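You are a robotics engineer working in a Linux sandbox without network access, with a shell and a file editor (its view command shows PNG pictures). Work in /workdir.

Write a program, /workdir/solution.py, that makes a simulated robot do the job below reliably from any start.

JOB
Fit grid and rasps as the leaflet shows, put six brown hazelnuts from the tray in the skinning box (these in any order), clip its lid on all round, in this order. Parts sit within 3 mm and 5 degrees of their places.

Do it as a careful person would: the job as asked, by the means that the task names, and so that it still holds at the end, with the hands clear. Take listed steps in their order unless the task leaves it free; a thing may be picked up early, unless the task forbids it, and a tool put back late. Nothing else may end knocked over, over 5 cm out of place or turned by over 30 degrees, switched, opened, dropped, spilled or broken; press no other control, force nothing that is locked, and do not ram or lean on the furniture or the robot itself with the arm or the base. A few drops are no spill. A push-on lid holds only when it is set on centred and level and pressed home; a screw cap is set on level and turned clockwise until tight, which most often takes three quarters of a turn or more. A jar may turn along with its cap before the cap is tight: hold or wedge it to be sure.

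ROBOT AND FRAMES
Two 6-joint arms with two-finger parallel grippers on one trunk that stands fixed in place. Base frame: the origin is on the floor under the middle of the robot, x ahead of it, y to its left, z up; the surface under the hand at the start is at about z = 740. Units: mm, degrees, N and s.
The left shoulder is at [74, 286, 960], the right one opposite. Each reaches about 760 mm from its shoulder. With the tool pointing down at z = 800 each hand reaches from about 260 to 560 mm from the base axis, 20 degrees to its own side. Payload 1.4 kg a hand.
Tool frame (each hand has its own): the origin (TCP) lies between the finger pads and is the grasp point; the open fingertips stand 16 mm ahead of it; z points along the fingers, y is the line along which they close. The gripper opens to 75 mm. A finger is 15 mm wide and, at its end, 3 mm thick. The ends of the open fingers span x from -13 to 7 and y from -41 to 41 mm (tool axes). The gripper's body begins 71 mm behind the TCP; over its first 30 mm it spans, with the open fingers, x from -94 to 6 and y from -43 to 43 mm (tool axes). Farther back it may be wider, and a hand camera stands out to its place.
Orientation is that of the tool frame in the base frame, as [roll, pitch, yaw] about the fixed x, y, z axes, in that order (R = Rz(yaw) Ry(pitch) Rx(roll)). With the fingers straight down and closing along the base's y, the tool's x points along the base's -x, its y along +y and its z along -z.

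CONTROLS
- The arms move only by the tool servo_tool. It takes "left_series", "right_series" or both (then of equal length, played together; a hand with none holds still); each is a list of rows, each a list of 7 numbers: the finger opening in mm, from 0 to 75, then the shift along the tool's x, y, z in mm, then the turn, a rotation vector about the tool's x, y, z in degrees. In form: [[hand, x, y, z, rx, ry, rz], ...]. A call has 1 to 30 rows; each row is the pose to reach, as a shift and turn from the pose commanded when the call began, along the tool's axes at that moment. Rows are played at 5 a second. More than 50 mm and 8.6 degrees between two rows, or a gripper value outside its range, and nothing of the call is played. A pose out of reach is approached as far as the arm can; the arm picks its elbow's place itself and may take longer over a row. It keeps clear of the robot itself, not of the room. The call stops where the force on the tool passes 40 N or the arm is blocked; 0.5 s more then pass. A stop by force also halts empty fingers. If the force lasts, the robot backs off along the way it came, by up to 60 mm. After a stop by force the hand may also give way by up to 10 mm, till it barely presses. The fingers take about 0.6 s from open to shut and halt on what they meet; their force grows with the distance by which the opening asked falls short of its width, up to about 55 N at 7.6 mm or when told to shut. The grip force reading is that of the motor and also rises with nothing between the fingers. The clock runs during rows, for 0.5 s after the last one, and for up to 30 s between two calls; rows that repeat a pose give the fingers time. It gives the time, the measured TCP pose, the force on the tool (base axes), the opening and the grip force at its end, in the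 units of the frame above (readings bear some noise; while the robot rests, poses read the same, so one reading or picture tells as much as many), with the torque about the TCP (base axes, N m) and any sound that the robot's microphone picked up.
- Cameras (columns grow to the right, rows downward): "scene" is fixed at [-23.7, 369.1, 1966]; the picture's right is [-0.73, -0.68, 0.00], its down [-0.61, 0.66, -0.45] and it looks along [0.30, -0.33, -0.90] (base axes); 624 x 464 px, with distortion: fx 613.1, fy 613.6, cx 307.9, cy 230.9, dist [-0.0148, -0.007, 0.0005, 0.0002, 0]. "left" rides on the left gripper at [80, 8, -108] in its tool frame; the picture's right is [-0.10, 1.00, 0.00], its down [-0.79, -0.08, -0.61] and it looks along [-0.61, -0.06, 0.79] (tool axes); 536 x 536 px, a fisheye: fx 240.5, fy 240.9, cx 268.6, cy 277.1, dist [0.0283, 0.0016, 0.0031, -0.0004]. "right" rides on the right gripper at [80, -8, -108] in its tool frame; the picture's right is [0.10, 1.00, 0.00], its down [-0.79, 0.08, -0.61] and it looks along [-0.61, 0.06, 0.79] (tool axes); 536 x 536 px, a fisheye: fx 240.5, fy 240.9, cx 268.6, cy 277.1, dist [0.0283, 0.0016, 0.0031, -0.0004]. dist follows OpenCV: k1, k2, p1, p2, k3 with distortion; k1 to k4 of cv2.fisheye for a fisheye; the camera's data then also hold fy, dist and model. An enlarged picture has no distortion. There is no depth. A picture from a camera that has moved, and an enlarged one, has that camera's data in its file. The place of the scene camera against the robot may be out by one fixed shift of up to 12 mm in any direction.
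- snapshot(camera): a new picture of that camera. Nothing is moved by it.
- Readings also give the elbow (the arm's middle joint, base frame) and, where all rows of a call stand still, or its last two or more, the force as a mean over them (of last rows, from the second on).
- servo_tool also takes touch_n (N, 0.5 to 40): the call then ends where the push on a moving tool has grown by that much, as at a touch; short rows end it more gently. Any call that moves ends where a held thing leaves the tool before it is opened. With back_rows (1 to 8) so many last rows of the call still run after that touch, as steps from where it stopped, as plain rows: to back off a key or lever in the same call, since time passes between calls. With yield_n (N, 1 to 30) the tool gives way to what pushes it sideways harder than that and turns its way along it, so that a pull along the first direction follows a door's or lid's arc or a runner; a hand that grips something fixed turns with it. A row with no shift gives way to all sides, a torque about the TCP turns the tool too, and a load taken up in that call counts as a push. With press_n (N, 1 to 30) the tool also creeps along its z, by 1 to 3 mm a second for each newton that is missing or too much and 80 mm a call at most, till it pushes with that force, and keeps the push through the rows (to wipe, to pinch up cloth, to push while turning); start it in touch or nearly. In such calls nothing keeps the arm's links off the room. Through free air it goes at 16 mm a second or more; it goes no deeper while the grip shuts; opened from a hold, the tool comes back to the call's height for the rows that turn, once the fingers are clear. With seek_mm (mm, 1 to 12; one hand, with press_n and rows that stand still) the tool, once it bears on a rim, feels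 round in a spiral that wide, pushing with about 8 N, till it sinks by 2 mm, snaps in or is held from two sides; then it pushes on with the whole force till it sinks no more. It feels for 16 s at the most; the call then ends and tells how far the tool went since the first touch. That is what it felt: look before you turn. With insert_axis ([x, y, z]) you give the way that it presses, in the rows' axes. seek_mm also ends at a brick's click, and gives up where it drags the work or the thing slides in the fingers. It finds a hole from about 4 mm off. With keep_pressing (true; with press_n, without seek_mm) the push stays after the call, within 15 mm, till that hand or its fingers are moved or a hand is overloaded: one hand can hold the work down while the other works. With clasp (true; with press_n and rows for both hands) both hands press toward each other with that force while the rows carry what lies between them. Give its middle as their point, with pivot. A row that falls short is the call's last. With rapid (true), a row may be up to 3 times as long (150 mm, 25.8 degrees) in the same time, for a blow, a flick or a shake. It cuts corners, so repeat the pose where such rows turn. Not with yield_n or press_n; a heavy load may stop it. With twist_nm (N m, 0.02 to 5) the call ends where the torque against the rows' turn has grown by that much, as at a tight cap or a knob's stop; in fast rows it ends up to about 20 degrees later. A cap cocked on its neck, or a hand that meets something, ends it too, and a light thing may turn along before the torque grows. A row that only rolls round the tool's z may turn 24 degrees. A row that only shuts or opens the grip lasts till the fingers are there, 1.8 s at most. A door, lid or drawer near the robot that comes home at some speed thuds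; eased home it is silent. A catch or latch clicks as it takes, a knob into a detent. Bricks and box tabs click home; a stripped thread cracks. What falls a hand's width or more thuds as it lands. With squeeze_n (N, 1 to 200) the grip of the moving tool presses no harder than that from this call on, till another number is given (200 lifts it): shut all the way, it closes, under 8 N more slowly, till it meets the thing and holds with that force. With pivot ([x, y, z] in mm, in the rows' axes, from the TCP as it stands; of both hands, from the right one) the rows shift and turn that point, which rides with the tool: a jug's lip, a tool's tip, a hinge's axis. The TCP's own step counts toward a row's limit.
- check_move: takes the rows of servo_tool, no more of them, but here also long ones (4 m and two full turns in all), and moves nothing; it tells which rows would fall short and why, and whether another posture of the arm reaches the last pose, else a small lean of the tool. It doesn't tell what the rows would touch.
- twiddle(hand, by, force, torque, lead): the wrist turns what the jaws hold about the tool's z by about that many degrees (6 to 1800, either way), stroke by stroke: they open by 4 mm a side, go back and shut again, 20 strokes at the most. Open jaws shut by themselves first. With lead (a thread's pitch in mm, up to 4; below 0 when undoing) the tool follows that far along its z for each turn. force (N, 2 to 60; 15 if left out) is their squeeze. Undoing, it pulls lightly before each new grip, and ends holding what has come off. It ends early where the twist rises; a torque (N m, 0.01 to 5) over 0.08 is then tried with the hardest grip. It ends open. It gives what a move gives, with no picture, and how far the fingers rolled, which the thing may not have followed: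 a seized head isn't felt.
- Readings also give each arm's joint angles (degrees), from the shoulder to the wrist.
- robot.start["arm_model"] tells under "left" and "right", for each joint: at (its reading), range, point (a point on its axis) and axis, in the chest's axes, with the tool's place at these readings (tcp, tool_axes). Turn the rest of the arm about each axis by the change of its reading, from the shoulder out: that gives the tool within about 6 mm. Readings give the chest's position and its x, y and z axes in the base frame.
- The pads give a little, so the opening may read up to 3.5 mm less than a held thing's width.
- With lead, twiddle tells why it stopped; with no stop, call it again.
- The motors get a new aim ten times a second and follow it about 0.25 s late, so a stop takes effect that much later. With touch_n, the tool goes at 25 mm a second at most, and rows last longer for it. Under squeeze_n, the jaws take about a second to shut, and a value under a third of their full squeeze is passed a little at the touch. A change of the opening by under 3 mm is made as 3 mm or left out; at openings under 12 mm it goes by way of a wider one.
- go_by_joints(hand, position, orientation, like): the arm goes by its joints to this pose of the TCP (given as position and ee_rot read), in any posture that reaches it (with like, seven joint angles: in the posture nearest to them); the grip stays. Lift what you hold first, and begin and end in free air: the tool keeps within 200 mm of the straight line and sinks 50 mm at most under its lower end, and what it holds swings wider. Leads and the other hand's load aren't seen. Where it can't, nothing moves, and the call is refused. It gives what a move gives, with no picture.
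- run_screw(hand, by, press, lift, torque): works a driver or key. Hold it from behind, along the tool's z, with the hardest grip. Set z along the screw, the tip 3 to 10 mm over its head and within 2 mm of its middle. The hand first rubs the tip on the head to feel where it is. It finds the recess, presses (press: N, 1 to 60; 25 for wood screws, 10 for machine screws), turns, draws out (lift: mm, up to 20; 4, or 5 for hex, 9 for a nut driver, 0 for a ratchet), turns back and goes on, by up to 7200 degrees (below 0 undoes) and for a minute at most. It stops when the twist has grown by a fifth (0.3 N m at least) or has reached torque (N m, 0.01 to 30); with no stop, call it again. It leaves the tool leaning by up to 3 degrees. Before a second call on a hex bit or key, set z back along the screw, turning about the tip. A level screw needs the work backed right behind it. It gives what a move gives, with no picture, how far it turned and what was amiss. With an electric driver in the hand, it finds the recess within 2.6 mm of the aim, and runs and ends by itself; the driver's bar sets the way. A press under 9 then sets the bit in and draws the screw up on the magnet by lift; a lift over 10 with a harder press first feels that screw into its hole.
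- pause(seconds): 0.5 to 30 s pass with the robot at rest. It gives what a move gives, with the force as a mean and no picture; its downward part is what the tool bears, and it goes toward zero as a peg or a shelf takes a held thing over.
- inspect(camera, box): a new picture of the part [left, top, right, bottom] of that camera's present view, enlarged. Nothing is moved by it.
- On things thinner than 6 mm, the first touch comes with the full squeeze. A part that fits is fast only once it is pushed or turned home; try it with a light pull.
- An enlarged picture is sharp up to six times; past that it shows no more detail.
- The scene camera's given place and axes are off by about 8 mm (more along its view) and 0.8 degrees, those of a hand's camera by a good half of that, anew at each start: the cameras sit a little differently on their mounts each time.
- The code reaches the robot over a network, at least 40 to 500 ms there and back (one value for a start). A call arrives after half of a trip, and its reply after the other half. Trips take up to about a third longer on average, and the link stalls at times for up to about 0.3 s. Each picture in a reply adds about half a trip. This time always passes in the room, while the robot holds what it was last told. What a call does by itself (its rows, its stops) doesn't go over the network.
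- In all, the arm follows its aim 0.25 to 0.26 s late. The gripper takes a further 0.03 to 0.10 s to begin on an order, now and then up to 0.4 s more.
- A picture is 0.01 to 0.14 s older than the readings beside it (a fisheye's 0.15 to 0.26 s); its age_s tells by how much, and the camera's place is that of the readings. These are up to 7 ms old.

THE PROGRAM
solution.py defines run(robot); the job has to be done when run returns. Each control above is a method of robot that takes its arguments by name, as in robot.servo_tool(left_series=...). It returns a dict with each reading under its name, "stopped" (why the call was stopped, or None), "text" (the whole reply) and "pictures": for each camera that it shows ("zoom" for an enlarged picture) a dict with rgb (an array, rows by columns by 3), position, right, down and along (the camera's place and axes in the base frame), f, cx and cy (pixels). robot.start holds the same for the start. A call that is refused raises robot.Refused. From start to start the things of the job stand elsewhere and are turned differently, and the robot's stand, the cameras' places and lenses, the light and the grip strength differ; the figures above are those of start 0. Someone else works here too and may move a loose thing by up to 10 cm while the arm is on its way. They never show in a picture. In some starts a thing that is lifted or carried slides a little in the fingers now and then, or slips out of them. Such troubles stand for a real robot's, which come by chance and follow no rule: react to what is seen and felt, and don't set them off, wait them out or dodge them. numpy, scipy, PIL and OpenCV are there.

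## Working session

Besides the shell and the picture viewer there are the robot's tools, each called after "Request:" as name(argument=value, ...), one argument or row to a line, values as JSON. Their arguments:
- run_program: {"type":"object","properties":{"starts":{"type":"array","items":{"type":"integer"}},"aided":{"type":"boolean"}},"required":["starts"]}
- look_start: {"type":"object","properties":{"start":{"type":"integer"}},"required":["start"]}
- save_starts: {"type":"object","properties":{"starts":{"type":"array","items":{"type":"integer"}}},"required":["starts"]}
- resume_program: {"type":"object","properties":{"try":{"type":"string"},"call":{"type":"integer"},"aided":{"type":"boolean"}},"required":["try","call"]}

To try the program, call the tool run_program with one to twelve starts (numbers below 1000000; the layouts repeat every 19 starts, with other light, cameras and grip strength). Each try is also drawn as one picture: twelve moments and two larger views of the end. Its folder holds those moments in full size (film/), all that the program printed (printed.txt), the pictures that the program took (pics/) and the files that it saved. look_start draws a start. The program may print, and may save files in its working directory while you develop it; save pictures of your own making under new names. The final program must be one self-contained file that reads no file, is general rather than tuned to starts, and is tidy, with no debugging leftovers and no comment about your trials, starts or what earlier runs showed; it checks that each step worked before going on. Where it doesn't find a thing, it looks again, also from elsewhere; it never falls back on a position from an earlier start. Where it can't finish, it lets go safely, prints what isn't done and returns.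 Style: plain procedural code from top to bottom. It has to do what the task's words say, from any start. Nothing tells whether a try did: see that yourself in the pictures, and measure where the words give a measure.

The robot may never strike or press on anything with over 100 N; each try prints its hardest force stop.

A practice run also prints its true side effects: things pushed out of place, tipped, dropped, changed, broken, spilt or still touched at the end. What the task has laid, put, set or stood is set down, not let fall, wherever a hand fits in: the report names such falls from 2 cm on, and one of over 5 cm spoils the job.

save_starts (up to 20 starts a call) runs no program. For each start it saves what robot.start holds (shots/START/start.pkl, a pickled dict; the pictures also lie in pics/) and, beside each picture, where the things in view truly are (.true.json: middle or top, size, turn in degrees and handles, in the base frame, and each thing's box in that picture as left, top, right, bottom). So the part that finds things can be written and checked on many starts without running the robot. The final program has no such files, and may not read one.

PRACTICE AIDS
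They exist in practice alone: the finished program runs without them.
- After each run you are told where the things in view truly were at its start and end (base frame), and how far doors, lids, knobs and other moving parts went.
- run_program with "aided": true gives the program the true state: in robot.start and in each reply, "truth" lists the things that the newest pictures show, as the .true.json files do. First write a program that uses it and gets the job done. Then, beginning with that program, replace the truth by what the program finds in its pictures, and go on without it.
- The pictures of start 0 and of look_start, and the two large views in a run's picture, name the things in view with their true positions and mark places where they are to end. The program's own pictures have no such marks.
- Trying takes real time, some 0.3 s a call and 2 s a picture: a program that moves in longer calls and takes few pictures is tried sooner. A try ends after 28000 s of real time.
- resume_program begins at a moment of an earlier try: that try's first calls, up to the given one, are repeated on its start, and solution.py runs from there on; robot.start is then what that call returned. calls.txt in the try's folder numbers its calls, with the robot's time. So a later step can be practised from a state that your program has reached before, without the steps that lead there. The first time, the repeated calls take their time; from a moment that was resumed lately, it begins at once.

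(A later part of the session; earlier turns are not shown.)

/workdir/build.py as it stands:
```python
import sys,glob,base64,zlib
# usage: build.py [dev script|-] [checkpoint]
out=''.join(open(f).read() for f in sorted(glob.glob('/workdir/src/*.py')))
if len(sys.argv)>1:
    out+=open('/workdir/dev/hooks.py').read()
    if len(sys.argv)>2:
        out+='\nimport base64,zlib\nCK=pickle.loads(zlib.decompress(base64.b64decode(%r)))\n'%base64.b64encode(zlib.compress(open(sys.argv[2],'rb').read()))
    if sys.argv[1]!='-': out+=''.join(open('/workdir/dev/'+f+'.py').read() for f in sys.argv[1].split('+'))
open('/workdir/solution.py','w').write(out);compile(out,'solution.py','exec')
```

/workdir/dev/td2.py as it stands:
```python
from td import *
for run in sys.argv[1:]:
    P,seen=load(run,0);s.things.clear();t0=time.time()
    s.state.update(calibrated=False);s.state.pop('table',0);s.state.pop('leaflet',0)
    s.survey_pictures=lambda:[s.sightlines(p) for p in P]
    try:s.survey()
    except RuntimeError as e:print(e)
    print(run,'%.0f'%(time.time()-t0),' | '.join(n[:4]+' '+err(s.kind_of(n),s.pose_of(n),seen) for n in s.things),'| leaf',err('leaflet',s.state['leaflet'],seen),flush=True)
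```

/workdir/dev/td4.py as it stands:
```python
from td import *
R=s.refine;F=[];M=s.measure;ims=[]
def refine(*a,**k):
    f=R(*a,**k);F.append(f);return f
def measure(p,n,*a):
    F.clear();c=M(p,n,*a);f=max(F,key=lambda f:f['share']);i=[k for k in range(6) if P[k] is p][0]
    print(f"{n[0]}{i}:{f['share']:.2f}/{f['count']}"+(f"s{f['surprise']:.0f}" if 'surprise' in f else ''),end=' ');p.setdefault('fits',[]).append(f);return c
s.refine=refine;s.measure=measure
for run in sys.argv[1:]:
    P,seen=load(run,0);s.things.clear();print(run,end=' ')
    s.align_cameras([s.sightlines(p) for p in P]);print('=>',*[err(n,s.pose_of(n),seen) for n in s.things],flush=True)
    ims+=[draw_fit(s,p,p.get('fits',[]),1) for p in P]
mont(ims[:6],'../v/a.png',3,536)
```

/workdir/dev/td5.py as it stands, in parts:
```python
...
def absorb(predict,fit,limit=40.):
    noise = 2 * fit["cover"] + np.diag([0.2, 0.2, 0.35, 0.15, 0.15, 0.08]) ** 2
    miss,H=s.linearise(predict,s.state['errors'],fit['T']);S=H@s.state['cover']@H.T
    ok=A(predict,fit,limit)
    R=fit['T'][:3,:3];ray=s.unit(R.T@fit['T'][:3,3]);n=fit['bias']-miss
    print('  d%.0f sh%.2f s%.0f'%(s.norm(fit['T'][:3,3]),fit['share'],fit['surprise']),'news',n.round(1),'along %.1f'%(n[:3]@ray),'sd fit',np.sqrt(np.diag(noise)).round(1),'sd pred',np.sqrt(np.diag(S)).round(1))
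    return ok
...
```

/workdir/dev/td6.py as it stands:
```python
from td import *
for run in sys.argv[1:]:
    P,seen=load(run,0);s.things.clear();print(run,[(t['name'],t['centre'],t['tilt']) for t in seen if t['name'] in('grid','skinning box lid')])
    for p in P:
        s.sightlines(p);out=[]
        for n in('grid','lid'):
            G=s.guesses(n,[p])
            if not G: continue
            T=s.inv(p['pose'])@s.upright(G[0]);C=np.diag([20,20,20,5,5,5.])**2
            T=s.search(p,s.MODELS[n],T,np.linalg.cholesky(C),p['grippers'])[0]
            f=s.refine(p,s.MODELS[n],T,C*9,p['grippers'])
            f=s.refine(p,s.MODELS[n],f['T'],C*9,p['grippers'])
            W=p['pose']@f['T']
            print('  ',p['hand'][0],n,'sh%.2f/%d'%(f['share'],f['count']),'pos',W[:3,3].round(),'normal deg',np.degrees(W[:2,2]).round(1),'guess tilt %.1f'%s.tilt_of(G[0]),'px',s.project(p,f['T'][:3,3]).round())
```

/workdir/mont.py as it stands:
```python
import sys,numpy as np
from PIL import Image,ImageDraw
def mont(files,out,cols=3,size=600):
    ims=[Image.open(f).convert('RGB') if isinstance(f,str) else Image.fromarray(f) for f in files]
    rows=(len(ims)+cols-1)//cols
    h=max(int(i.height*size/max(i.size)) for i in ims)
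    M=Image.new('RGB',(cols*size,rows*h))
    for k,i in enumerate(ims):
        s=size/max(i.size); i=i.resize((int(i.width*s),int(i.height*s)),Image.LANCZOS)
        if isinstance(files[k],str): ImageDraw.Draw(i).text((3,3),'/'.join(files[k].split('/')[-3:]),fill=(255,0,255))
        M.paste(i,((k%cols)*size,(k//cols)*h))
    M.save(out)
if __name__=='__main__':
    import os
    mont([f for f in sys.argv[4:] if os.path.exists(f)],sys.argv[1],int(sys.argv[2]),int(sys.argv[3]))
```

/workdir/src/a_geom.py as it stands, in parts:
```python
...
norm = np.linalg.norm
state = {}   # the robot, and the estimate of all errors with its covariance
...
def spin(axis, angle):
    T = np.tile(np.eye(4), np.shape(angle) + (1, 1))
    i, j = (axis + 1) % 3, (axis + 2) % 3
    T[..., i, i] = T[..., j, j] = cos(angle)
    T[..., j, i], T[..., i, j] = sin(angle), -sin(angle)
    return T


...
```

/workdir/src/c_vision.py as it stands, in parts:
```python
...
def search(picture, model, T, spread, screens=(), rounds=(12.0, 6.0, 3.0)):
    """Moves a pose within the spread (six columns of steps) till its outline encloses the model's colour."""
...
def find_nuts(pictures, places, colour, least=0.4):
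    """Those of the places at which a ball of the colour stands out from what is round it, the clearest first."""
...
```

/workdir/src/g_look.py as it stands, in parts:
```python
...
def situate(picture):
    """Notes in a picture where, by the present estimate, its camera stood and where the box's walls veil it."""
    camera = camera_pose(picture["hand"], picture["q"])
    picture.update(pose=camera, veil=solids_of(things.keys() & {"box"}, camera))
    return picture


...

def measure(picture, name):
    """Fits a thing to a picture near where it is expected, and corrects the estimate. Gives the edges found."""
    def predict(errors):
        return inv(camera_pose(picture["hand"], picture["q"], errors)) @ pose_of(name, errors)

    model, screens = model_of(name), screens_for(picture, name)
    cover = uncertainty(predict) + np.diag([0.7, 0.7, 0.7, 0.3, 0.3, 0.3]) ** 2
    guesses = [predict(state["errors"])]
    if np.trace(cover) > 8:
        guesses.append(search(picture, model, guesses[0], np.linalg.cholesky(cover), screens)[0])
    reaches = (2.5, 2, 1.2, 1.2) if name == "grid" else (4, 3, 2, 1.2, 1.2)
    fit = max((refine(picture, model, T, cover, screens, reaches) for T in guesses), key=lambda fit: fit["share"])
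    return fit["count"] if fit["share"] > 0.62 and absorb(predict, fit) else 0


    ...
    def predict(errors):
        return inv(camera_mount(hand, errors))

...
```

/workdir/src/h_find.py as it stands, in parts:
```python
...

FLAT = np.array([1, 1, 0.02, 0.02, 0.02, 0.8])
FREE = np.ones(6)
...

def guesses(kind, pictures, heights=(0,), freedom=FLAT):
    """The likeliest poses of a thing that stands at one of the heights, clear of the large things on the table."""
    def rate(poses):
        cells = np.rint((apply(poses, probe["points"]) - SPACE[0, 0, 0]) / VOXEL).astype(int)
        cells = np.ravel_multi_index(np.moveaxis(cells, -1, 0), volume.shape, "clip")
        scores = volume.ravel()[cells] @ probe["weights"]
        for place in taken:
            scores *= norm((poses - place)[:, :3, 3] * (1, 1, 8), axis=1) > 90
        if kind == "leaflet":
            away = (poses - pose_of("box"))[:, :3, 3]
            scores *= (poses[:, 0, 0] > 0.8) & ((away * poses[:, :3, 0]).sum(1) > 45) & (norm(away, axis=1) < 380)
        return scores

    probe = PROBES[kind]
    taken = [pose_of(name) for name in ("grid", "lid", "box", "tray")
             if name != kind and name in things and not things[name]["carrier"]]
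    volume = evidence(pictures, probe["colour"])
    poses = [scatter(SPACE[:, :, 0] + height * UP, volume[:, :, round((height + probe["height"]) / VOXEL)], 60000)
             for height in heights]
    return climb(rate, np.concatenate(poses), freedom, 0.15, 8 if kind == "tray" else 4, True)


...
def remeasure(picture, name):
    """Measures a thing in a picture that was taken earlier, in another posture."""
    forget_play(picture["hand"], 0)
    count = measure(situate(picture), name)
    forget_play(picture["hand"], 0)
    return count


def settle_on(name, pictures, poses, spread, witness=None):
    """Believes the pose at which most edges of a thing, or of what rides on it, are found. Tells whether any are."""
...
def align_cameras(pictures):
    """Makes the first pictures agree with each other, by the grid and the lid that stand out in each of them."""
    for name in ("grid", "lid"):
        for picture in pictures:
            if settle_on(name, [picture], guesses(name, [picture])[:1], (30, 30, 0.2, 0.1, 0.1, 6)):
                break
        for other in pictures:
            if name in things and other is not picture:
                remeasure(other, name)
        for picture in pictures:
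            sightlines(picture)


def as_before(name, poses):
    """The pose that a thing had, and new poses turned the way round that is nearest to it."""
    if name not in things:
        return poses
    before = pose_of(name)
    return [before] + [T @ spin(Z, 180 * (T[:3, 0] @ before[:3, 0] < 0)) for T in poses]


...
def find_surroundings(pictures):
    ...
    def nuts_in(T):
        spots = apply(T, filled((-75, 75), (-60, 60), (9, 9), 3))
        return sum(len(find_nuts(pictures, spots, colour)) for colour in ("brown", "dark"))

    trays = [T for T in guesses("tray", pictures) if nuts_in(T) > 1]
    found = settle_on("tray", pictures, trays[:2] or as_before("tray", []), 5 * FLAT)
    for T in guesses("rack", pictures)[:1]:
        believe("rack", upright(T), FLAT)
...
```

```bash
cd /workdir/dev && sed -i 's/f=s.refine(p,s.MODELS\[n\],/f=s.refine(p,s.MODELS[n].get("rough",s.MODELS[n]),/' td6.py && python3 td6.py 016_start18 014_start16 016_start3 | cut -c1-90
```

```text
016_start18 [('grid', [407.0, -19.0, 764.0], 0), ('skinning box lid', [466.0, 176.0, 757.0
   l grid sh1.00/46 pos [415.  -6. 714.] normal deg [ 5.8 -1.9] guess tilt 0.2 px [164. 23
   l lid sh1.00/98 pos [459. 197. 730.] normal deg [ 2.1 -2.5] guess tilt 0.7 px [274. 244
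   l grid sh1.00/46 pos [417. -18. 716.] normal deg [ 0.8 -0.2] guess tilt 0.6 px [181. 11
   l lid sh1.00/98 pos [460. 188. 734.] normal deg [ 1.5 -1.6] guess tilt 0.5 px [333. 125
   l grid sh1.00/29 pos [416. -25. 723.] normal deg [ 6.7 -2.2] guess tilt 0.2 px [ 60. 15
   l lid sh1.00/98 pos [463. 180. 728.] normal deg [ 2.4 -0.6] guess tilt 0.4 px [164. 149
   r grid sh1.00/46 pos [421.  13. 731.] normal deg [ 3.1 -7.4] guess tilt 0.2 px [378. 23
   r lid sh0.98/96 pos [472. 196. 765.] normal deg [-1.  -3.6] guess tilt 0.5 px [448. 278
   r grid sh1.00/46 pos [401.  -2. 746.] normal deg [ 1.1 -2.7] guess tilt 0.5 px [346.  9
   r lid sh1.00/84 pos [460. 195. 756.] normal deg [ 0.1 -3.6] guess tilt 0.5 px [450. 174
   r grid sh1.00/27 pos [414.  -5. 754.] normal deg [ 0.1 -1.4] guess tilt 0.3 px [477. 15
   r lid sh0.37/28 pos [416. -43. 723.] normal deg [ 7.8 -1.1] guess tilt 0.2 px [450. 141
014_start16 [('grid', [290.0, 73.0, 764.0], 0), ('skinning box lid', [437.0, 334.0, 757.0]
   l grid sh1.00/46 pos [293.  45. 732.] normal deg [-2.5  5.3] guess tilt 0.4 px [167. 16
   l lid sh1.00/92 pos [445. 311. 736.] normal deg [-1.4  3.4] guess tilt 0.7 px [337. 236
   l grid sh0.59/27 pos [510. 370. 684.] normal deg [12.8  2.7] guess tilt 0.7 px [420. 15
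   l lid sh1.00/81 pos [448. 315. 732.] normal deg [-0.8  2.8] guess tilt 0.7 px [415. 129
   l grid sh0.40/19 pos [625. 400. 772.] normal deg [7.8 0.5] guess tilt 0.4 px [314. 234.
   l lid sh1.00/98 pos [449. 330. 742.] normal deg [-2.3  2. ] guess tilt 0.1 px [262. 130
   r grid sh1.00/46 pos [286.  85. 728.] normal deg [-4.5  2.2] guess tilt 0.4 px [441. 17
   r lid sh0.92/79 pos [428. 346. 738.] normal deg [-1.4  0.2] guess tilt 0.5 px [495. 261
   r grid sh0.33/15 pos [691. 236. 712.] normal deg [10.3  3. ] guess tilt 0.7 px [404. 24
   r lid sh0.70/30 pos [417. 272. 770.] normal deg [5.8 1.9] guess tilt 0.5 px [504. 173.]
   r lid sh0.11/10 pos [644. 205. 742.] normal deg [4.5 2.8] guess tilt 0.5 px [482. 258.]
016_start3 [('grid', [415.0, 7.0, 764.0], 0), ('skinning box lid', [528.0, 199.0, 757.0], 
   l grid sh1.00/46 pos [432. -14. 730.] normal deg [-2.   0.1] guess tilt 0.2 px [158. 24
   l lid sh1.00/93 pos [531. 193. 744.] normal deg [-0.8  1.4] guess tilt 0.2 px [275. 281
   l grid sh1.00/46 pos [424. -11. 734.] normal deg [-1.4  2.3] guess tilt 0.4 px [188. 11
   l lid sh1.00/98 pos [529. 187. 740.] normal deg [-0.6  1.7] guess tilt 0.4 px [334. 166
   l grid sh1.00/31 pos [428.  -6. 738.] normal deg [-3.6 -2.5] guess tilt 0.3 px [ 66. 15
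   l lid sh1.00/98 pos [536. 195. 745.] normal deg [-1.2  0.9] guess tilt 0.5 px [185. 188
   r grid sh1.00/46 pos [443.  19. 717.] normal deg [-2.9  4. ] guess tilt 0.6 px [375. 24
   r lid sh1.00/98 pos [551. 194. 743.] normal deg [-1.5  0.1] guess tilt 0.7 px [425. 297
   r grid sh1.00/46 pos [431.  23. 731.] normal deg [-2.9  1. ] guess tilt 0.4 px [358. 12
   r lid sh1.00/98 pos [546. 206. 752.] normal deg [-1.6 -1.7] guess tilt 0.6 px [428. 210
   r grid sh1.00/32 pos [437.  15. 732.] normal deg [-3.9  3.8] guess tilt 0.6 px [472. 16
   r lid sh0.98/81 pos [555. 193. 743.] normal deg [-1.2  0.7] guess tilt 0.6 px [495. 233
```

```bash
cd /workdir && python3 - <<'E'
import re
p='src/g_look.py';t=open(p).read()
t=t.replace('''    guesses = [predict(state["errors"])]
    if np.trace(cover) > 8:
        guesses.append(search(picture, model, guesses[0], np.linalg.cholesky(cover), screens)[0])
    reaches = (2.5, 2, 1.2, 1.2) if name == "grid" else (4, 3, 2, 1.2, 1.2)
    fit = max((refine(picture, model, T, cover, screens, reaches) for T in guesses), key=lambda fit: fit["share"])
    return fit["count"] if fit["share"] > 0.62 and absorb(predict, fit) else 0
''','''    poses = [predict(state["errors"])]
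    if norm(poses[0][:3, 3]) > picture["f"]:
        model = model.get("rough", model)
    if np.trace(cover) > 8:
        poses.append(search(picture, model, poses[0], np.linalg.cholesky(cover), screens)[0])
    reaches = (2.5, 2, 1.2, 1.2) if "rough" in model else (4, 3, 2, 1.2, 1.2)
    fit = max((refine(picture, model, T, cover, screens, reaches) for T in poses), key=lambda fit: fit["share"])
    return fit["count"] if fit["share"] > least and absorb(predict, fit) else 0
''').replace('def measure(picture, name):','def measure(picture, name, least=0.62):')
open(p,'w').write(t)
p='src/h_find.py';t=open(p).read()
t=t.replace('''    count = measure(situate(picture), name)
''','''    count = measure(situate(picture), name, 0.62 if "box" in things else 0.85)
''')
t=t.replace('''by the grid and the lid that stand out in each of them."""
    for name in ("grid", "lid"):''','''by the lid and the grid that stand out in each of them."""
    for name in ("lid", "grid"):''')
t=t.replace('''FLAT = np.array([1, 1, 0.02, 0.02, 0.02, 0.8])''','''FLAT = np.array([1, 1, 0.02, 0.02, 0.02, 0.8])''')
t=t.replace('''def guesses(kind, pictures, heights=(0,), freedom=FLAT):''','''def guesses(kind, pictures, heights=(0,), freedom=(1, 1, 0, 0, 0, 0.8)):''')
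open(p,'w').write(t)
E
cd dev; cat util.py | head -20; python3 td4.py 016_start18 014_start16 016_start3 016_start4 016_start11 016_start1 016_start8 015_start5 015_start7 015_start9 013_start0
```

```text
import pickle,glob,sys,numpy as np,cv2
sys.path.insert(0,'/workdir')
from mont import mont
def logs(run): return [dict(pickle.load(open(f,'rb')),i=int(f[-7:-4]),run=run) for f in sorted(glob.glob(f'/workdir/runs/{run}/log*.pkl'))]
def lab(im,s):
    im=np.ascontiguousarray(im).copy();cv2.putText(im,str(s),(4,18),0,0.6,(255,0,255),2);return im
def ruler(o,x0,y0,k,step=5):
    o=np.ascontiguousarray(o)
    for x in range(int(np.ceil(x0)),int(x0+o.shape[1]/k)):
        u=int(round((x-x0)*k));cv2.line(o,(u,0),(u,12 if x%step==0 else 5),(255,0,0),1)
        if x%step==0 and (k>8 or x%10==0): cv2.putText(o,str(x),(u-10,26),0,0.4,(255,0,0),1)
    for y in range(int(np.ceil(y0)),int(y0+o.shape[0]/k)):
        u=int(round((y-y0)*k));cv2.line(o,(0,u),(12 if y%step==0 else 5,u),(255,0,0),1)
        if y%step==0 and (k>8 or y%10==0): cv2.putText(o,str(y),(14,u+4),0,0.4,(255,0,0),1)
    for x in range(int(np.ceil(x0/step))*step,int(x0+o.shape[1]/k),step):
        for y in range(int(np.ceil(y0/step))*step,int(y0+o.shape[0]/k),step):
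            cv2.circle(o,(int(round((x-x0)*k)),int(round((y-y0)*k))),1,(255,0,0),-1)
    return o
def rect(p,O,ex,ey,x0,y0,w,h,k,T=None):
    from base import proj
016_start18 l0:1.00/98s2 l1:1.00/98s2 l2:1.00/98s1 l3:0.98/96s2 l4:1.00/84s0 l5:0.95/40s0 g0:1.00/46s2 g1:1.00/46s1 g2:1.00/30s2 g3:0.98/45s14 g4:1.00/46s7 g5:1.00/27s4 => 5/-6 a-1 3/-6 a-1
014_start16 l0:1.00/92s2 l1:1.00/80s1 l2:1.00/98s3 l3:0.92/79s1 l4:1.00/35s1 l5:0.00/0 g0:1.00/46s0 g1:1.00/18s0 g2:0.58/7 g3:1.00/46s2 g4:0.00/0 g5:0.00/0 => -15/9 a1 -12/7 a0
016_start3 l0:1.00/93s0 l1:1.00/98s1 l2:1.00/98s0 l3:1.00/98s1 l4:1.00/98s1 l5:0.98/81s1 g0:1.00/46s1 g1:1.00/46s1 g2:1.00/30s4 g3:1.00/44s4 g4:1.00/46s1 g5:1.00/31s7 => -5/2 a1 -4/-0 a1
016_start4 l0:1.00/86s1 l1:1.00/98s3 l2:1.00/98s1 l3:0.98/96s2 l4:0.99/79s2 l5:1.00/37s3 g0:1.00/46s1 g1:1.00/43s0 g2:1.00/25s2 g3:1.00/46s13 g4:1.00/45s2 g5:1.00/27s3 => -12/-1 a0 -12/-2 a-0
016_start11 l0:0.98/59s0 l1:0.90/88s1 l2:1.00/98s1 l3:0.80/78 l4:0.87/85s0 l5:0.70/26 g0:1.00/46s0 g1:1.00/31s0 g2:1.00/29s3 g3:1.00/46s7 g4:1.00/26s1 g5:0.00/0 => 0/3 a-0 0/1 a-0
016_start1 l0:0.99/97s1 l1:1.00/50s1 l2:1.00/84s1 l3:0.98/81s1 l4:1.00/30s1 l5:0.00/0 g0:0.80/37 g1:0.78/14 g2:0.29/9 g3:1.00/46s4 g0:0.80/37 g1:1.00/16s0 g2:0.58/7 g4:0.83/10 g5:0.00/0 => -0/1 a0 0/1 a-0
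016_start8 l0:1.00/98s1 l1:1.00/42s2 l2:1.00/51s1 l3:1.00/87s5 l4:1.00/17s0 l5:0.00/0 g0:1.00/46s3 g1:0.92/11s1 g2:0.00/0 g3:1.00/46s2 g4:0.00/0 g5:0.00/0 => 6/-3 a1 7/-6 a1
015_start5 l0:1.00/87s2 l1:1.00/98s1 l2:1.00/98s0 l3:0.98/96s1 l4:0.98/85s1 l5:1.00/31s2 g0:1.00/39s1 g1:1.00/46s0 g2:1.00/40s5 g3:1.00/46s5 g4:1.00/46s2 g5:1.00/22s8 => 3/6 a0 5/4 a1
015_start7 l0:1.00/98s2 l1:1.00/51s1 l2:1.00/75s0 l3:1.00/82s2 l4:1.00/24s0 l5:0.00/0 g0:1.00/46s7 g1:1.00/23s4 g2:1.00/15s1 g3:1.00/46s5 g4:1.00/19s1 g5:0.00/0 => 6/4 a0 7/2 a0
015_start9 l0:0.96/86s4 l1:0.97/95s5 l2:1.00/91s3 l3:0.67/66 l4:1.00/74s2 l5:1.00/27s1 g0:1.00/46s4 g1:1.00/23s1 g2:0.00/0 g3:1.00/46s4 g4:1.00/28s1 g5:1.00/21s2 => -15/-1 a1 -13/-3 a1
013_start0 l0:0.92/84s0 l1:0.96/71s1 l2:1.00/90s1 l3:0.91/89s2 l4:0.87/59s1 l5:0.78/14 g0:1.00/46s1 g1:0.00/0 g2:0.00/0 g3:1.00/46s6 g4:0.00/0 g5:0.00/0 => -9/-0 a-1 -14/4 a-0
```

```bash
cd /workdir && python3 - <<'E'
p='src/h_find.py';t=open(p).read()
t=t.replace('''        return sum(len(find_nuts(pictures, spots, colour)) for colour in ("brown", "dark"))

    trays = [T for T in guesses("tray", pictures) if nuts_in(T) > 1]
    found = settle_on("tray", pictures, trays[:2] or as_before("tray", []), 5 * FLAT)
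''','''        return sum(len(find_nuts(pictures, spots, colour)) for colour in ("reddish", "dark"))

    trays = guesses("tray", pictures)
    counts = [nuts_in(T) for T in trays]
    trays = [T for T, count in zip(trays, counts) if count >= max(2, max(counts) - 1)]
    found = settle_on("tray", pictures, trays[:3] or as_before("tray", []), 5 * FLAT)
''')
open(p,'w').write(t)
E
cd dev; (python3 td2.py 016_start18 014_start16 016_start3 016_start4 016_start11 016_start1 & python3 td2.py  016_start8 015_start5 015_start7 015_start9 013_start0; wait)
```

```text
016_start8 27 lid 8/-1 a1 | grid 10/-3 a1 | box 10/-1 a1 | tray 11/-4 a1 | rack 15/-50 a-89 | firs 10/-3/4 a3 t0:0 | seco 15/-5/-1 a2 t0:0 | leaf 10/7 a1
016_start18 29 lid 7/-6 a-1 | grid 5/-7 a-1 | box 4/-10 a-1 | tray 1/-9 a-1 | rack -4/-12 a3 | firs 1/-9/1 a164 t95:90 | seco 0/-12/1 a2 t1:0 | leaf ?[687. -86.]
014_start16 26 lid -16/9 a1 | grid -12/7 a1 | box -11/7 a1 | tray -9/4 a1 | rack -12/0 a3 | firs -5/7/-0 a1 t1:0 | seco -9/4/0 a0 t0:0 | leaf -13/7 a-0
015_start5 30 lid 6/5 a0 | grid 9/4 a1 | box 9/3 a0 | tray 8/-0 a0 | rack 4/-3 a-1 | firs 13/-3/-3 a1 t0:0 | seco 7/0/1 a3 t1:0 | leaf 12/7 a-1
015_start7 24 lid 7/5 a0 | grid 6/2 a0 | box 7/1 a-0 | tray 7/-2 a-0 | rack 6/-2 a5 | firs 8/-1/0 a-1 t5:0 | seco 7/4/1 a1 t5:0 | leaf 8/3 a2
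016_start3 29 lid -4/2 a1 | grid -2/-0 a1 | box -2/1 a0 | tray -2/-1 a-0 | rack -4/-11 a6 | firs -1/-2/1 a2 t1:0 | seco 3/-1/-4 a1 t64:56 | leaf ?[ 703. -102.]
015_start9 27 lid -12/-1 a1 | grid -8/-2 a1 | box -7/0 a1 | tray -20/11 a-88 | rack -16/3 a1 | firs -6/-2/1 a3 t0:0 | seco -5/-3/-0 a1 t4:0 | leaf -8/5 a-0
016_start4 26 lid -8/-1 a-0 | grid -8/-2 a-0 | box -7/-3 a-0 | tray -8/-4 a0 | rack -13/-5 a5 | firs -8/-2/1 a-1 t2:0 | seco -9/-4/1 a-0 t2:0 | leaf ?[663. -74.]
013_start0 25 lid -8/1 a-1 | grid -11/4 a-0 | box -9/-1 a-0 | tray -12/-1 a-0 | rack -17/-1 a1 | firs -10/-3/2 a0 t3:0 | seco -14/-2/1 a2 t1:0 | leaf -9/-12 a-1
016_start11 24 lid -0/2 a-0 | grid -1/1 a-0 | box -0/0 a0 | tray 1/-2 a-0 | rack -4/1 a-1 | firs 1/-2/-0 a0 t0:0 | seco -1/-6/2 a-144 t92:94 | leaf ?[681.  82.]
016_start1 18 lid 4/-0 a0 | grid 3/0 a-0 | box 3/-1 a0 | tray 1/-1 a-1 | rack -6/2 a-2 | firs 3/-3/2 a1 t1:0 | seco 0/-3/1 a-0 t1:0 | leaf -1/4 a1
```

```bash
cd /workdir && python3 - <<'E'
p='src/h_find.py';t=open(p).read()
t=t.replace('''    trays = [T for T, count in zip(trays, counts) if count >= max(2, max(counts) - 1)]
    found = settle_on("tray", pictures, trays[:3] or as_before("tray", []), 5 * FLAT)
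''','''    trays = [T @ spin(Z, yaw) for T, count in zip(trays, counts) for yaw in (0, 90) if count >= max(3, *counts) - 1]
    found = settle_on("tray", pictures, as_before("tray", trays[:4]), 5 * FLAT)
''')
open(p,'w').write(t)
E
python3 build.py u
```

```text
(no output)
```

Request:
run_program(
  starts=[0,6,10,14],
  aided=true,
)

```text
start 0: the program ran to its end; ended at 709 s after 347 calls; force stops 0; side effects: none; picture: runs/017_start0/film.png
truly, at the start (base frame, mm): skinning box middle [437.0, 41.0, 775.0], turned -90.0 degrees; grid middle [281.0, 40.0, 764.0], turned -85.0 degrees; rasp plate middle [491.0, -122.0, 776.0], turned -110.0 degrees; rasp plate middle [471.0, -179.0, 776.0], turned -110.0 degrees; brown hazelnut middle [352.0, -242.0, 749.0], turned 151.0 degrees; skinning box inside top [437.0, 41.0, 755.0], turned -90.0 degrees; brown hazelnut middle [295.0, -240.0, 749.0], turned 16.0 degrees; brown hazelnut middle [356.0, -205.0, 749.0], turned -100.0 degrees; brown hazelnut middle [325.0, -222.0, 749.0], turned 127.0 degrees; brown hazelnut middle [326.0, -182.0, 749.0], turned -63.0 degrees; brown hazelnut middle [295.0, -158.0, 749.0], turned 124.0 degrees; skinning box lid middle [464.0, 268.0, 757.0], turned -174.0 degrees; burnt hazelnut middle [290.0, -200.0, 749.0], turned 179.0 degrees; tray middle [322.0, -203.0, 748.0], turned -90.0 degrees; burnt hazelnut middle [354.0, -163.0, 749.0], turned -116.0 degrees; skinning box right clip middle [361.0, 257.0, 746.0], turned to 0.0 degrees (shut 0.0, open 90.0)
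truly, at the end (base frame, mm): skinning box middle [435.0, 43.0, 775.0], turned -91.0 degrees; grid middle [435.0, 43.0, 768.0], turned -90.0 degrees; rasp plate middle [432.0, -16.0, 772.0], turned -91.0 degrees; rasp plate middle [437.0, 102.0, 772.0], turned 89.0 degrees; brown hazelnut middle [398.0, 37.0, 762.0], turned -88.0 degrees; skinning box inside top [435.0, 43.0, 755.0], turned -91.0 degrees; brown hazelnut middle [393.0, 57.0, 762.0], turned 109.0 degrees; brown hazelnut middle [391.0, 22.0, 763.0], turned -172.0 degrees; brown hazelnut middle [417.0, 80.0, 762.0], turned 83.0 degrees; brown hazelnut middle [452.0, 43.0, 762.0], turned 96.0 degrees; brown hazelnut middle [479.0, 55.0, 762.0], turned -47.0 degrees; skinning box lid middle [435.0, 43.0, 822.0], turned 89.0 degrees; burnt hazelnut middle [289.0, -198.0, 749.0], turned 179.0 degrees; tray middle [321.0, -201.0, 748.0], turned -89.0 degrees; burnt hazelnut middle [352.0, -160.0, 749.0], turned -116.0 degrees; skinning box right clip middle [437.0, 135.0, 800.0], turned to 90.0 degrees (shut 0.0, open 90.0)
truly, parts that move: skinning box right clip turns from 0 (shut) to 90 (open) degrees: 0 at the start, 0 to 90 on the way, 90 at the end; skinning box back clip turns from 0 (shut) to 90 (open) degrees: 0 at the start, 0 to 90 on the way, 90 at the end; skinning box front clip turns from 0 (shut) to 90 (open) degrees: 0 at the start, 0 to 90 on the way, 90 at the end; skinning box left clip turns from 0 (shut) to 90 (open) degrees: 0 at the start, 0 to 90 on the way, 90 at the end

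start 6: the program ran to its end; ended at 917 s after 466 calls; force stops 0; side effects: none; picture: runs/017_start6/film.png
truly, at the start (base frame, mm): skinning box middle [438.0, -22.0, 775.0], turned -95.0 degrees; grid middle [285.0, -59.0, 764.0], turned -176.0 degrees; rasp plate middle [464.0, -190.0, 768.0], turned 111.0 degrees; rasp plate middle [475.0, -320.0, 768.0], turned 88.0 degrees; brown hazelnut middle [334.0, -238.0, 749.0], turned -100.0 degrees; skinning box inside top [438.0, -22.0, 755.0], turned -95.0 degrees; brown hazelnut middle [304.0, -215.0, 749.0], turned -63.0 degrees; brown hazelnut middle [273.0, -273.0, 749.0], turned 16.0 degrees; brown hazelnut middle [303.0, -255.0, 749.0], turned 127.0 degrees; brown hazelnut middle [273.0, -191.0, 749.0], turned 124.0 degrees; brown hazelnut middle [330.0, -275.0, 749.0], turned 151.0 degrees; skinning box lid middle [420.0, 217.0, 757.0], turned -125.0 degrees; burnt hazelnut middle [268.0, -233.0, 749.0], turned 179.0 degrees; tray middle [300.0, -236.0, 748.0], turned -90.0 degrees; skinning box right clip middle [360.0, 132.0, 746.0], turned to 0.0 degrees (shut 0.0, open 90.0); burnt hazelnut middle [332.0, -196.0, 749.0], turned -116.0 degrees
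truly, at the end (base frame, mm): skinning box middle [437.0, -21.0, 775.0], turned -95.0 degrees; grid middle [437.0, -20.0, 768.0], turned -95.0 degrees; rasp plate middle [432.0, -80.0, 772.0], turned -95.0 degrees; rasp plate middle [442.0, 39.0, 772.0], turned 85.0 degrees; brown hazelnut middle [416.0, -29.0, 762.0], turned 171.0 degrees; skinning box inside top [437.0, -21.0, 755.0], turned -95.0 degrees; brown hazelnut middle [420.0, 28.0, 762.0], turned -146.0 degrees; brown hazelnut middle [410.0, 16.0, 763.0], turned -44.0 degrees; brown hazelnut middle [393.0, -16.0, 762.0], turned -151.0 degrees; brown hazelnut middle [406.0, 0.0, 763.0], turned -132.0 degrees; brown hazelnut middle [410.0, -16.0, 763.0], turned -109.0 degrees; skinning box lid middle [437.0, -21.0, 822.0], turned 85.0 degrees; burnt hazelnut middle [267.0, -231.0, 749.0], turned 178.0 degrees; tray middle [299.0, -234.0, 748.0], turned -90.0 degrees; burnt hazelnut middle [337.0, -199.0, 749.0], turned -140.0 degrees; plate rack middle [485.0, -245.0, 759.0], turned -90.0 degrees
truly, parts that move: skinning box right clip turns from 0 (shut) to 90 (open) degrees: 0 at the start, 0 to 90 on the way, 90 at the end; skinning box front clip turns from 0 (shut) to 90 (open) degrees: 0 at the start, 0 to 90 on the way, 90 at the end; skinning box back clip turns from 0 (shut) to 90 (open) degrees: 0 at the start, 0 to 90 on the way, 90 at the end; skinning box left clip turns from 0 (shut) to 90 (open) degrees: 0 at the start, 0 to 90 on the way, 90 at the end
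Trying again: the nut isn't where it was
Trying again: no hand can get at the nut

start 10: the program ran to its end; ended at 1461 s after 631 calls; force stops 0; side effects: none; picture: runs/017_start10/film.png
truly, at the start (base frame, mm): skinning box middle [537.0, 106.0, 775.0], turned -90.0 degrees; grid middle [353.0, 195.0, 764.0], turned 100.0 degrees; rasp plate middle [504.0, -52.0, 776.0], turned 45.0 degrees; rasp plate middle [403.0, 90.0, 768.0], turned 86.0 degrees; brown hazelnut middle [357.0, -65.0, 749.0], turned -68.0 degrees; skinning box inside top [537.0, 106.0, 755.0], turned -90.0 degrees; brown hazelnut middle [377.0, -127.0, 749.0], turned 146.0 degrees; brown hazelnut middle [321.0, -120.0, 749.0], turned 11.0 degrees; brown hazelnut middle [353.0, -104.0, 749.0], turned 122.0 degrees; brown hazelnut middle [328.0, -38.0, 749.0], turned 119.0 degrees; brown hazelnut middle [385.0, -90.0, 749.0], turned -105.0 degrees; skinning box lid middle [390.0, 377.0, 757.0], turned 158.0 degrees; burnt hazelnut middle [319.0, -79.0, 749.0], turned 174.0 degrees; tray middle [351.0, -85.0, 748.0], turned -95.0 degrees; burnt hazelnut middle [387.0, -48.0, 749.0], turned -121.0 degrees; skinning box back clip middle [362.0, 308.0, 746.0], turned to 0.0 degrees (shut 0.0, open 90.0)
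truly, at the end (base frame, mm): skinning box middle [529.0, 123.0, 775.0], turned -92.0 degrees; grid middle [529.0, 123.0, 768.0], turned 89.0 degrees; rasp plate middle [526.0, 63.0, 772.0], turned -92.0 degrees; rasp plate middle [532.0, 182.0, 772.0], turned 88.0 degrees; brown hazelnut middle [531.0, 139.0, 762.0], turned 159.0 degrees; brown hazelnut middle [487.0, 74.0, 762.0], turned 139.0 degrees; brown hazelnut middle [553.0, 64.0, 762.0], turned 130.0 degrees; brown hazelnut middle [500.0, 98.0, 762.0], turned 59.0 degrees; brown hazelnut middle [519.0, 167.0, 762.0], turned -22.0 degrees; brown hazelnut middle [487.0, 111.0, 763.0], turned 178.0 degrees; skinning box lid middle [529.0, 123.0, 822.0], turned 87.0 degrees; skinning box right clip middle [534.0, 215.0, 800.0], turned to 90.0 degrees (shut 0.0, open 90.0); skinning box back clip middle [467.0, 125.0, 800.0], turned to 90.0 degrees (shut 0.0, open 90.0); burnt hazelnut middle [320.0, -80.0, 749.0], turned 174.0 degrees; tray middle [351.0, -86.0, 748.0], turned -95.0 degrees
truly, parts that move: skinning box back clip turns from 0 (shut) to 90 (open) degrees: 0 at the start, 0 to 90 on the way, 90 at the end; skinning box left clip turns from 0 (shut) to 90 (open) degrees: 0 at the start, 0 to 90 on the way, 90 at the end; skinning box right clip turns from 0 (shut) to 90 (open) degrees: 0 at the start, 0 to 90 on the way, 90 at the end; skinning box front clip turns from 0 (shut) to 90 (open) degrees: 0 at the start, 0 to 90 on the way, 90 at the end
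Trying again: the right camera doesn't find the things from close by
Trying again: the right camera doesn't find the things from close by
Trying again: the right camera doesn't find the things from close by
Trying again: the right camera doesn't find the things from close by
Trying again: the nut isn't where it was

start 14: the program ran to its end; ended at 1364 s after 574 calls; force stops 0; side effects: none; picture: runs/017_start14/film.png
truly, at the start (base frame, mm): skinning box middle [487.0, 126.0, 775.0], turned -98.0 degrees; grid middle [326.0, 177.0, 764.0], turned -165.0 degrees; rasp plate middle [536.0, -44.0, 776.0], turned -89.0 degrees; rasp plate middle [526.0, -172.0, 768.0], turned 74.0 degrees; brown hazelnut middle [380.0, -125.0, 749.0], turned 151.0 degrees; skinning box inside top [487.0, 126.0, 755.0], turned -98.0 degrees; brown hazelnut middle [354.0, -64.0, 749.0], turned -63.0 degrees; brown hazelnut middle [323.0, -123.0, 749.0], turned 16.0 degrees; brown hazelnut middle [323.0, -41.0, 749.0], turned 124.0 degrees; brown hazelnut middle [384.0, -87.0, 749.0], turned -100.0 degrees; brown hazelnut middle [353.0, -104.0, 749.0], turned 127.0 degrees; skinning box lid middle [456.0, 370.0, 757.0], turned 158.0 degrees; burnt hazelnut middle [318.0, -82.0, 749.0], turned 179.0 degrees; tray middle [350.0, -85.0, 748.0], turned -90.0 degrees; burnt hazelnut middle [382.0, -45.0, 749.0], turned -116.0 degrees; plate rack middle [537.0, -76.0, 759.0], turned -89.0 degrees
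truly, at the end (base frame, mm): skinning box middle [327.0, 128.0, 775.0], turned -97.0 degrees; grid middle [325.0, 127.0, 768.0], turned 83.0 degrees; rasp plate middle [319.0, 69.0, 772.0], turned -97.0 degrees; rasp plate middle [506.0, 169.0, 752.0], turned 10.0 degrees; brown hazelnut middle [380.0, -125.0, 749.0], turned 151.0 degrees; brown hazelnut middle [354.0, -64.0, 749.0], turned -63.0 degrees; brown hazelnut middle [323.0, -123.0, 749.0], turned 16.0 degrees; brown hazelnut middle [323.0, -41.0, 749.0], turned 124.0 degrees; brown hazelnut middle [384.0, -87.0, 749.0], turned -100.0 degrees; brown hazelnut middle [353.0, -104.0, 749.0], turned 127.0 degrees; skinning box lid middle [456.0, 371.0, 757.0], turned 158.0 degrees; skinning box right clip middle [360.0, 409.0, 746.0], turned to 0.0 degrees (shut 0.0, open 90.0); skinning box front clip middle [483.0, 439.0, 746.0], turned to 0.0 degrees (shut 0.0, open 90.0); skinning box back clip middle [429.0, 302.0, 745.0], turned to 2.2 degrees (shut 0.0, open 90.0); skinning box left clip middle [552.0, 333.0, 746.0], turned to 0.0 degrees (shut 0.0, open 90.0)
truly, parts that move: skinning box back clip turns from 0 (shut) to 90 (open) degrees: 0 at the start, 0 to 2.2 on the way, 2.2 at the end; skinning box right clip turns from 0 (shut) to 90 (open) degrees: 0 at the start, 0 to 0 on the way, 0 at the end; skinning box left clip turns from 0 (shut) to 90 (open) degrees: 0 at the start, 0 to 0 on the way, 0 at the end; skinning box front clip turns from 0 (shut) to 90 (open) degrees: 0 at the start, 0 to 0 on the way, 0 at the end
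Trying again: the first rasp isn't seen in the fingers
Trying again: the first rasp isn't seen in the fingers
Trying again: the first rasp isn't seen in the fingers
Trying again: the first rasp was missed
Trying again: the first rasp was missed
Trying again: the first rasp isn't where it was
Trying again: the first rasp isn't where it was
Trying again: the first rasp isn't where it was
Trying again: the first rasp isn't where it was
Trying again: the first rasp isn't where it was
Trying again: the first rasp isn't where it was
Trying again: the first rasp isn't where it was
Not done: fit the first rasp
Not done: fit the second rasp
Not done: put the nuts in
Not done: press the lid on
Not done: close the clips
Not done: slide the box back
```

```bash
cd /workdir && grep -n '>>\|!!\|found' runs/017_start14/log.txt | cut -c1-330 | head -24
```

```text
3:   >> 6 survey
70:   found lid [455. 376. 740.   0.  -0. -21.]; grid [326. 183. 740.  -0.   0.  16.]; box [489. 129. 740.   0.   0.  83.]; tray [353. -84. 740.  -0.  -0. -89.]; rack [536. -72. 740.  -0.  -0. -91.]; first rasp [ 532. -159.  740.   -0.   -0. -104.]; second rasp [536. -51. 749.   1.  -0.  92.]; [623. 114. 740.   0.   0.   0.]
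71:   >> 20 calibrate
80:   >> 41 survey
191:   found lid [454. 376. 740.   0.  -0. -21.]; grid [326. 181. 740.  -0.   0.  16.]; box [489. 130. 740.  -0.   0.  83.]; tray [353. -83. 740.  -0.  -0. -89.]; rack [540. -76. 740.   0.   0.  90.]; first rasp [ 534. -159.  741.    0.    0. -105.]; second rasp [541. -50. 748.  -0.  -0.  91.]; [628. 117. 740.   0.   0.   0.]
192:   >> 67 fit_part grid
193:   >> 67 slide_box
222:   >> 94 fit_part first rasp
223:   >> 94 slide_box
262:   >> 137 fit_part second rasp
263:   >> 137 slide_box
296:   >> 166 fit_part first rasp
297:   >> 166 slide_box
307:   !! 174 RuntimeError("the first rasp isn't seen in the fingers") ['fit_part', 'fetch', 'lift', 'watch']
311:   >> 177 survey
375:   found lid [452. 376. 740.   0.  -0. -21.]; grid [325. 130. 745.   1.  -0. -97.]; box [326. 131. 740.   0.   0.  83.]; tray [352. -84. 740.  -0.  -0. -89.]; rack [537. -72. 740.   0.   0.  93.]; first rasp [318. 200. 934.  -0.   0.  -0.]; second rasp [319.  63. 743.  -2.   1.  84.]; [617. 110. 740.   0.   0.   0.]
376:   >> 192 fit_part first rasp
381:   !! 196 RuntimeError("the first rasp isn't seen in the fingers") ['fit_part', 'lower_into_box', 'watch']
384:   >> 197 put_down left first rasp
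393:   >> 209 survey
477:   found lid [452. 377. 740.   0.  -0. -21.]; grid [325. 129. 745.   1.  -1. -97.]; box [326. 131. 740.  -0.   0.  83.]; tray [352. -83. 740.  -0.  -0. -89.]; rack [537. -72. 740.   0.   0.  93.]; second rasp [321.  59. 742.  -3.  -1.  84.]; first rasp [358. 267. 736.   2.  -4.  41.]; [619. 113. 740.   0.   0.   0.]
478:   >> 229 fit_part first rasp
479:   >> 229 slide_box
491:   !! 241 RuntimeError("the first rasp isn't seen in the fingers") ['fit_part', 'lower_into_box', 'watch']
```

View /workdir/runs/017_start14/film.png

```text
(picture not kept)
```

```bash
cd /workdir && sed -n '246,262p;280,310p;376,393p' runs/017_start14/log.txt | cut -c1-120; rm -f v/*; python3 mont.py v/a.png 3 500 runs/017_start14/o{137,166,174}.jpg
```

```text
   121 r box: ok 0.87/103 s3 -0.6 -0.2 -0.3 -0.0 0.2 0.0
   > 122 r miss -0.8 -2.4 -4.1 gap 3.1 [67.   0.6 59.8]
   123 r first rasp: ok 1.00/37 s2 -0.3 0.1 -0.2 0.0 0.3 0.0
   123 r box: ok 0.91/106 s1 -0.1 -0.4 -0.2 -0.0 0.1 -0.0
   > 124 r miss 0.4 1.1 0.7 gap 3.1 [71.3 -0.5 52.8]
   125 r first rasp: ok 1.00/35 s1 -0.3 0.0 -0.1 -0.0 0.4 0.0
   125 r box: ok 0.92/106 s1 -0.1 0.3 -0.2 0.0 0.1 0.0
   > 126 r miss -0.4 0.6 0.4 gap 3.1 [71.   0.3 28.6]
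   127 r first rasp: ok 1.00/27 s0 -0.1 0.1 -0.1 0.0 0.1 0.0
   127 r box: ok 0.94/111 s2 -0.6 -0.4 -0.1 0.0 0.1 0.1
   > 128 r miss 1.0 1.6 3.5 gap 3.1 [71.9 -0.9  7.6]
   > 130 r miss 0.3 1.0 0.8 gap 3.1 [71.2 -0.7  3.2]
   > 132 r miss 0.1 -1.0 -3.1 gap 17.0
   137 l box: ok 0.79/178 s9 -0.9 0.7 -0.2 0.4 0.2 0.3
   137 l grid: ok 0.99/253 s1 1.0 -0.6 1.1 0.8 0.2 0.2
   137 l first rasp: ok 0.76/16 s5 2.3 -1.1 -1.1 -1.4 2.3 0.4
   >> 137 fit_part second rasp
   > 154 l miss -0.9 0.7 -0.0 gap 3.1 [-69.5   0.9  64. ]
   155 l second rasp: ok 1.00/41 s0 -0.0 0.0 -0.0 0.0 0.0 -0.0
   155 l box: ok 0.92/105 s3 -1.0 -0.1 0.2 -0.1 0.0 -0.2
   > 156 l miss -0.8 -0.3 -0.3 gap 3.1 [-70.5   0.6  51.8]
   157 l second rasp: ok 1.00/35 s0 -0.1 0.1 -0.0 0.0 0.1 -0.0
   157 l box: ok 0.89/102 s2 -0.1 -0.2 0.1 -0.0 -0.1 -0.0
   > 158 l miss -0.2 0.1 0.4 gap 3.1 [-69.9   0.3  28.5]
   159 l second rasp: ok 1.00/27 s0 -0.1 0.0 -0.0 0.0 0.0 -0.0
   159 l box: ok 0.92/98 s4 0.4 -0.2 0.2 -0.2 -0.2 0.1
   > 160 l miss -0.5 -0.6 -0.3 gap 3.1 [-70.7   0.6   3.7]
   > 162 l miss 1.0 -1.4 0.9 gap 3.1 [-70.7  -0.1   3.1]
   > 164 l miss 0.7 -0.4 0.2 gap 17.0
   166 l box: ok 0.81/164 s5 0.7 -0.2 -0.2 0.2 -0.0 -0.1
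   166 l grid: ok 0.98/251 s0 0.0 -0.3 -0.1 -0.2 0.3 -0.0
   166 l first rasp: ok 0.76/16 s1 0.0 -0.6 -0.5 -0.5 -0.0 -0.0
   166 l second rasp: ok 1.00/18 s1 0.6 -0.7 -0.6 -0.6 0.3 0.0
   >> 166 fit_part first rasp
   >> 166 slide_box
   168 l first rasp: ok 0.86/18 s28 -5.2 0.4 -6.4 1.8 -0.5 -0.7
   > 169 l miss -0.3 2.2 -0.8 gap 25.8
   170 l first rasp: ok 0.90/19 s1 0.4 0.4 0.2 0.2 -0.3 -0.1
   > 171 l miss -0.6 0.9 0.7 gap 25.8
   > 173 l miss -0.1 1.2 0.0 gap 3.1 [71.2 -0.  75.5]
   174 l first rasp: NO 0.51/26 s-1 0.0 0.0 0.0 0.0 0.0 -0.0
   174 l first rasp: NO 0.49/23 s-1 0.0 0.0 0.0 0.0 0.0 -0.0
   174 l first rasp: NO 0.49/25 s-1 0.0 0.0 0.0 0.0 0.0 -0.0
   174 l first rasp: NO 0.49/23 s-1 0.0 0.0 0.0 0.0 0.0 -0.0
   !! 174 RuntimeError("the first rasp isn't seen in the fingers") ['fit_part', 'fetch', 'lift', 'watch']
Trying again: the first rasp isn't seen in the fingers
   > 175 l miss -0.5 0.2 0.6 gap 3.1 [71.4  0.5 95.7]
   > 176 r miss -0.0 0.0 -0.0 gap 17.0
   >> 192 fit_part first rasp
   196 l first rasp: NO 0.46/22 s-1 0.0 0.0 0.0 -0.0 -0.0 -0.0
   196 l first rasp: NO 0.45/21 s-1 0.0 0.0 0.0 -0.0 -0.0 -0.0
   196 l first rasp: NO 0.45/21 s-1 0.0 0.0 0.0 -0.0 -0.0 -0.0
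   196 l first rasp: NO 0.45/21 s-1 0.0 0.0 0.0 -0.0 -0.0 -0.0
   !! 196 RuntimeError("the first rasp isn't seen in the fingers") ['fit_part', 'lower_into_box', 'watch']
Trying again: the first rasp isn't seen in the fingers
   > 197 l miss -0.3 -0.1 -0.3 gap 3.1 [70.9  1.3 94.4]
   >> 197 put_down left first rasp
   > 200 l miss -0.3 -0.3 -1.2 gap 3.1 [138.3 -13.5  13.9]
   > 201 l miss -0.1 0.4 -0.7 gap 3.1 [138.9 -13.7   8.4]
   > 202 l miss -0.4 -0.3 -0.0 gap 3.1 [138.2 -13.4   3.1]
   > 203 l miss -0.1 0.4 0.2 gap 3.1 [139.  -13.7  -2.7]
   > 204 l miss 0.2 0.4 -0.0 gap 3.1 [138.6 -14.2  -8.9]
   > 205 l miss -0.0 0.2 0.2 gap 3.1 [138.9 -14.1  -8.7]
   > 207 l miss 0.3 -1.6 0.6 gap 23.1
   > 208 r miss -0.1 -0.0 -0.0 gap 75.1
   >> 209 survey
```

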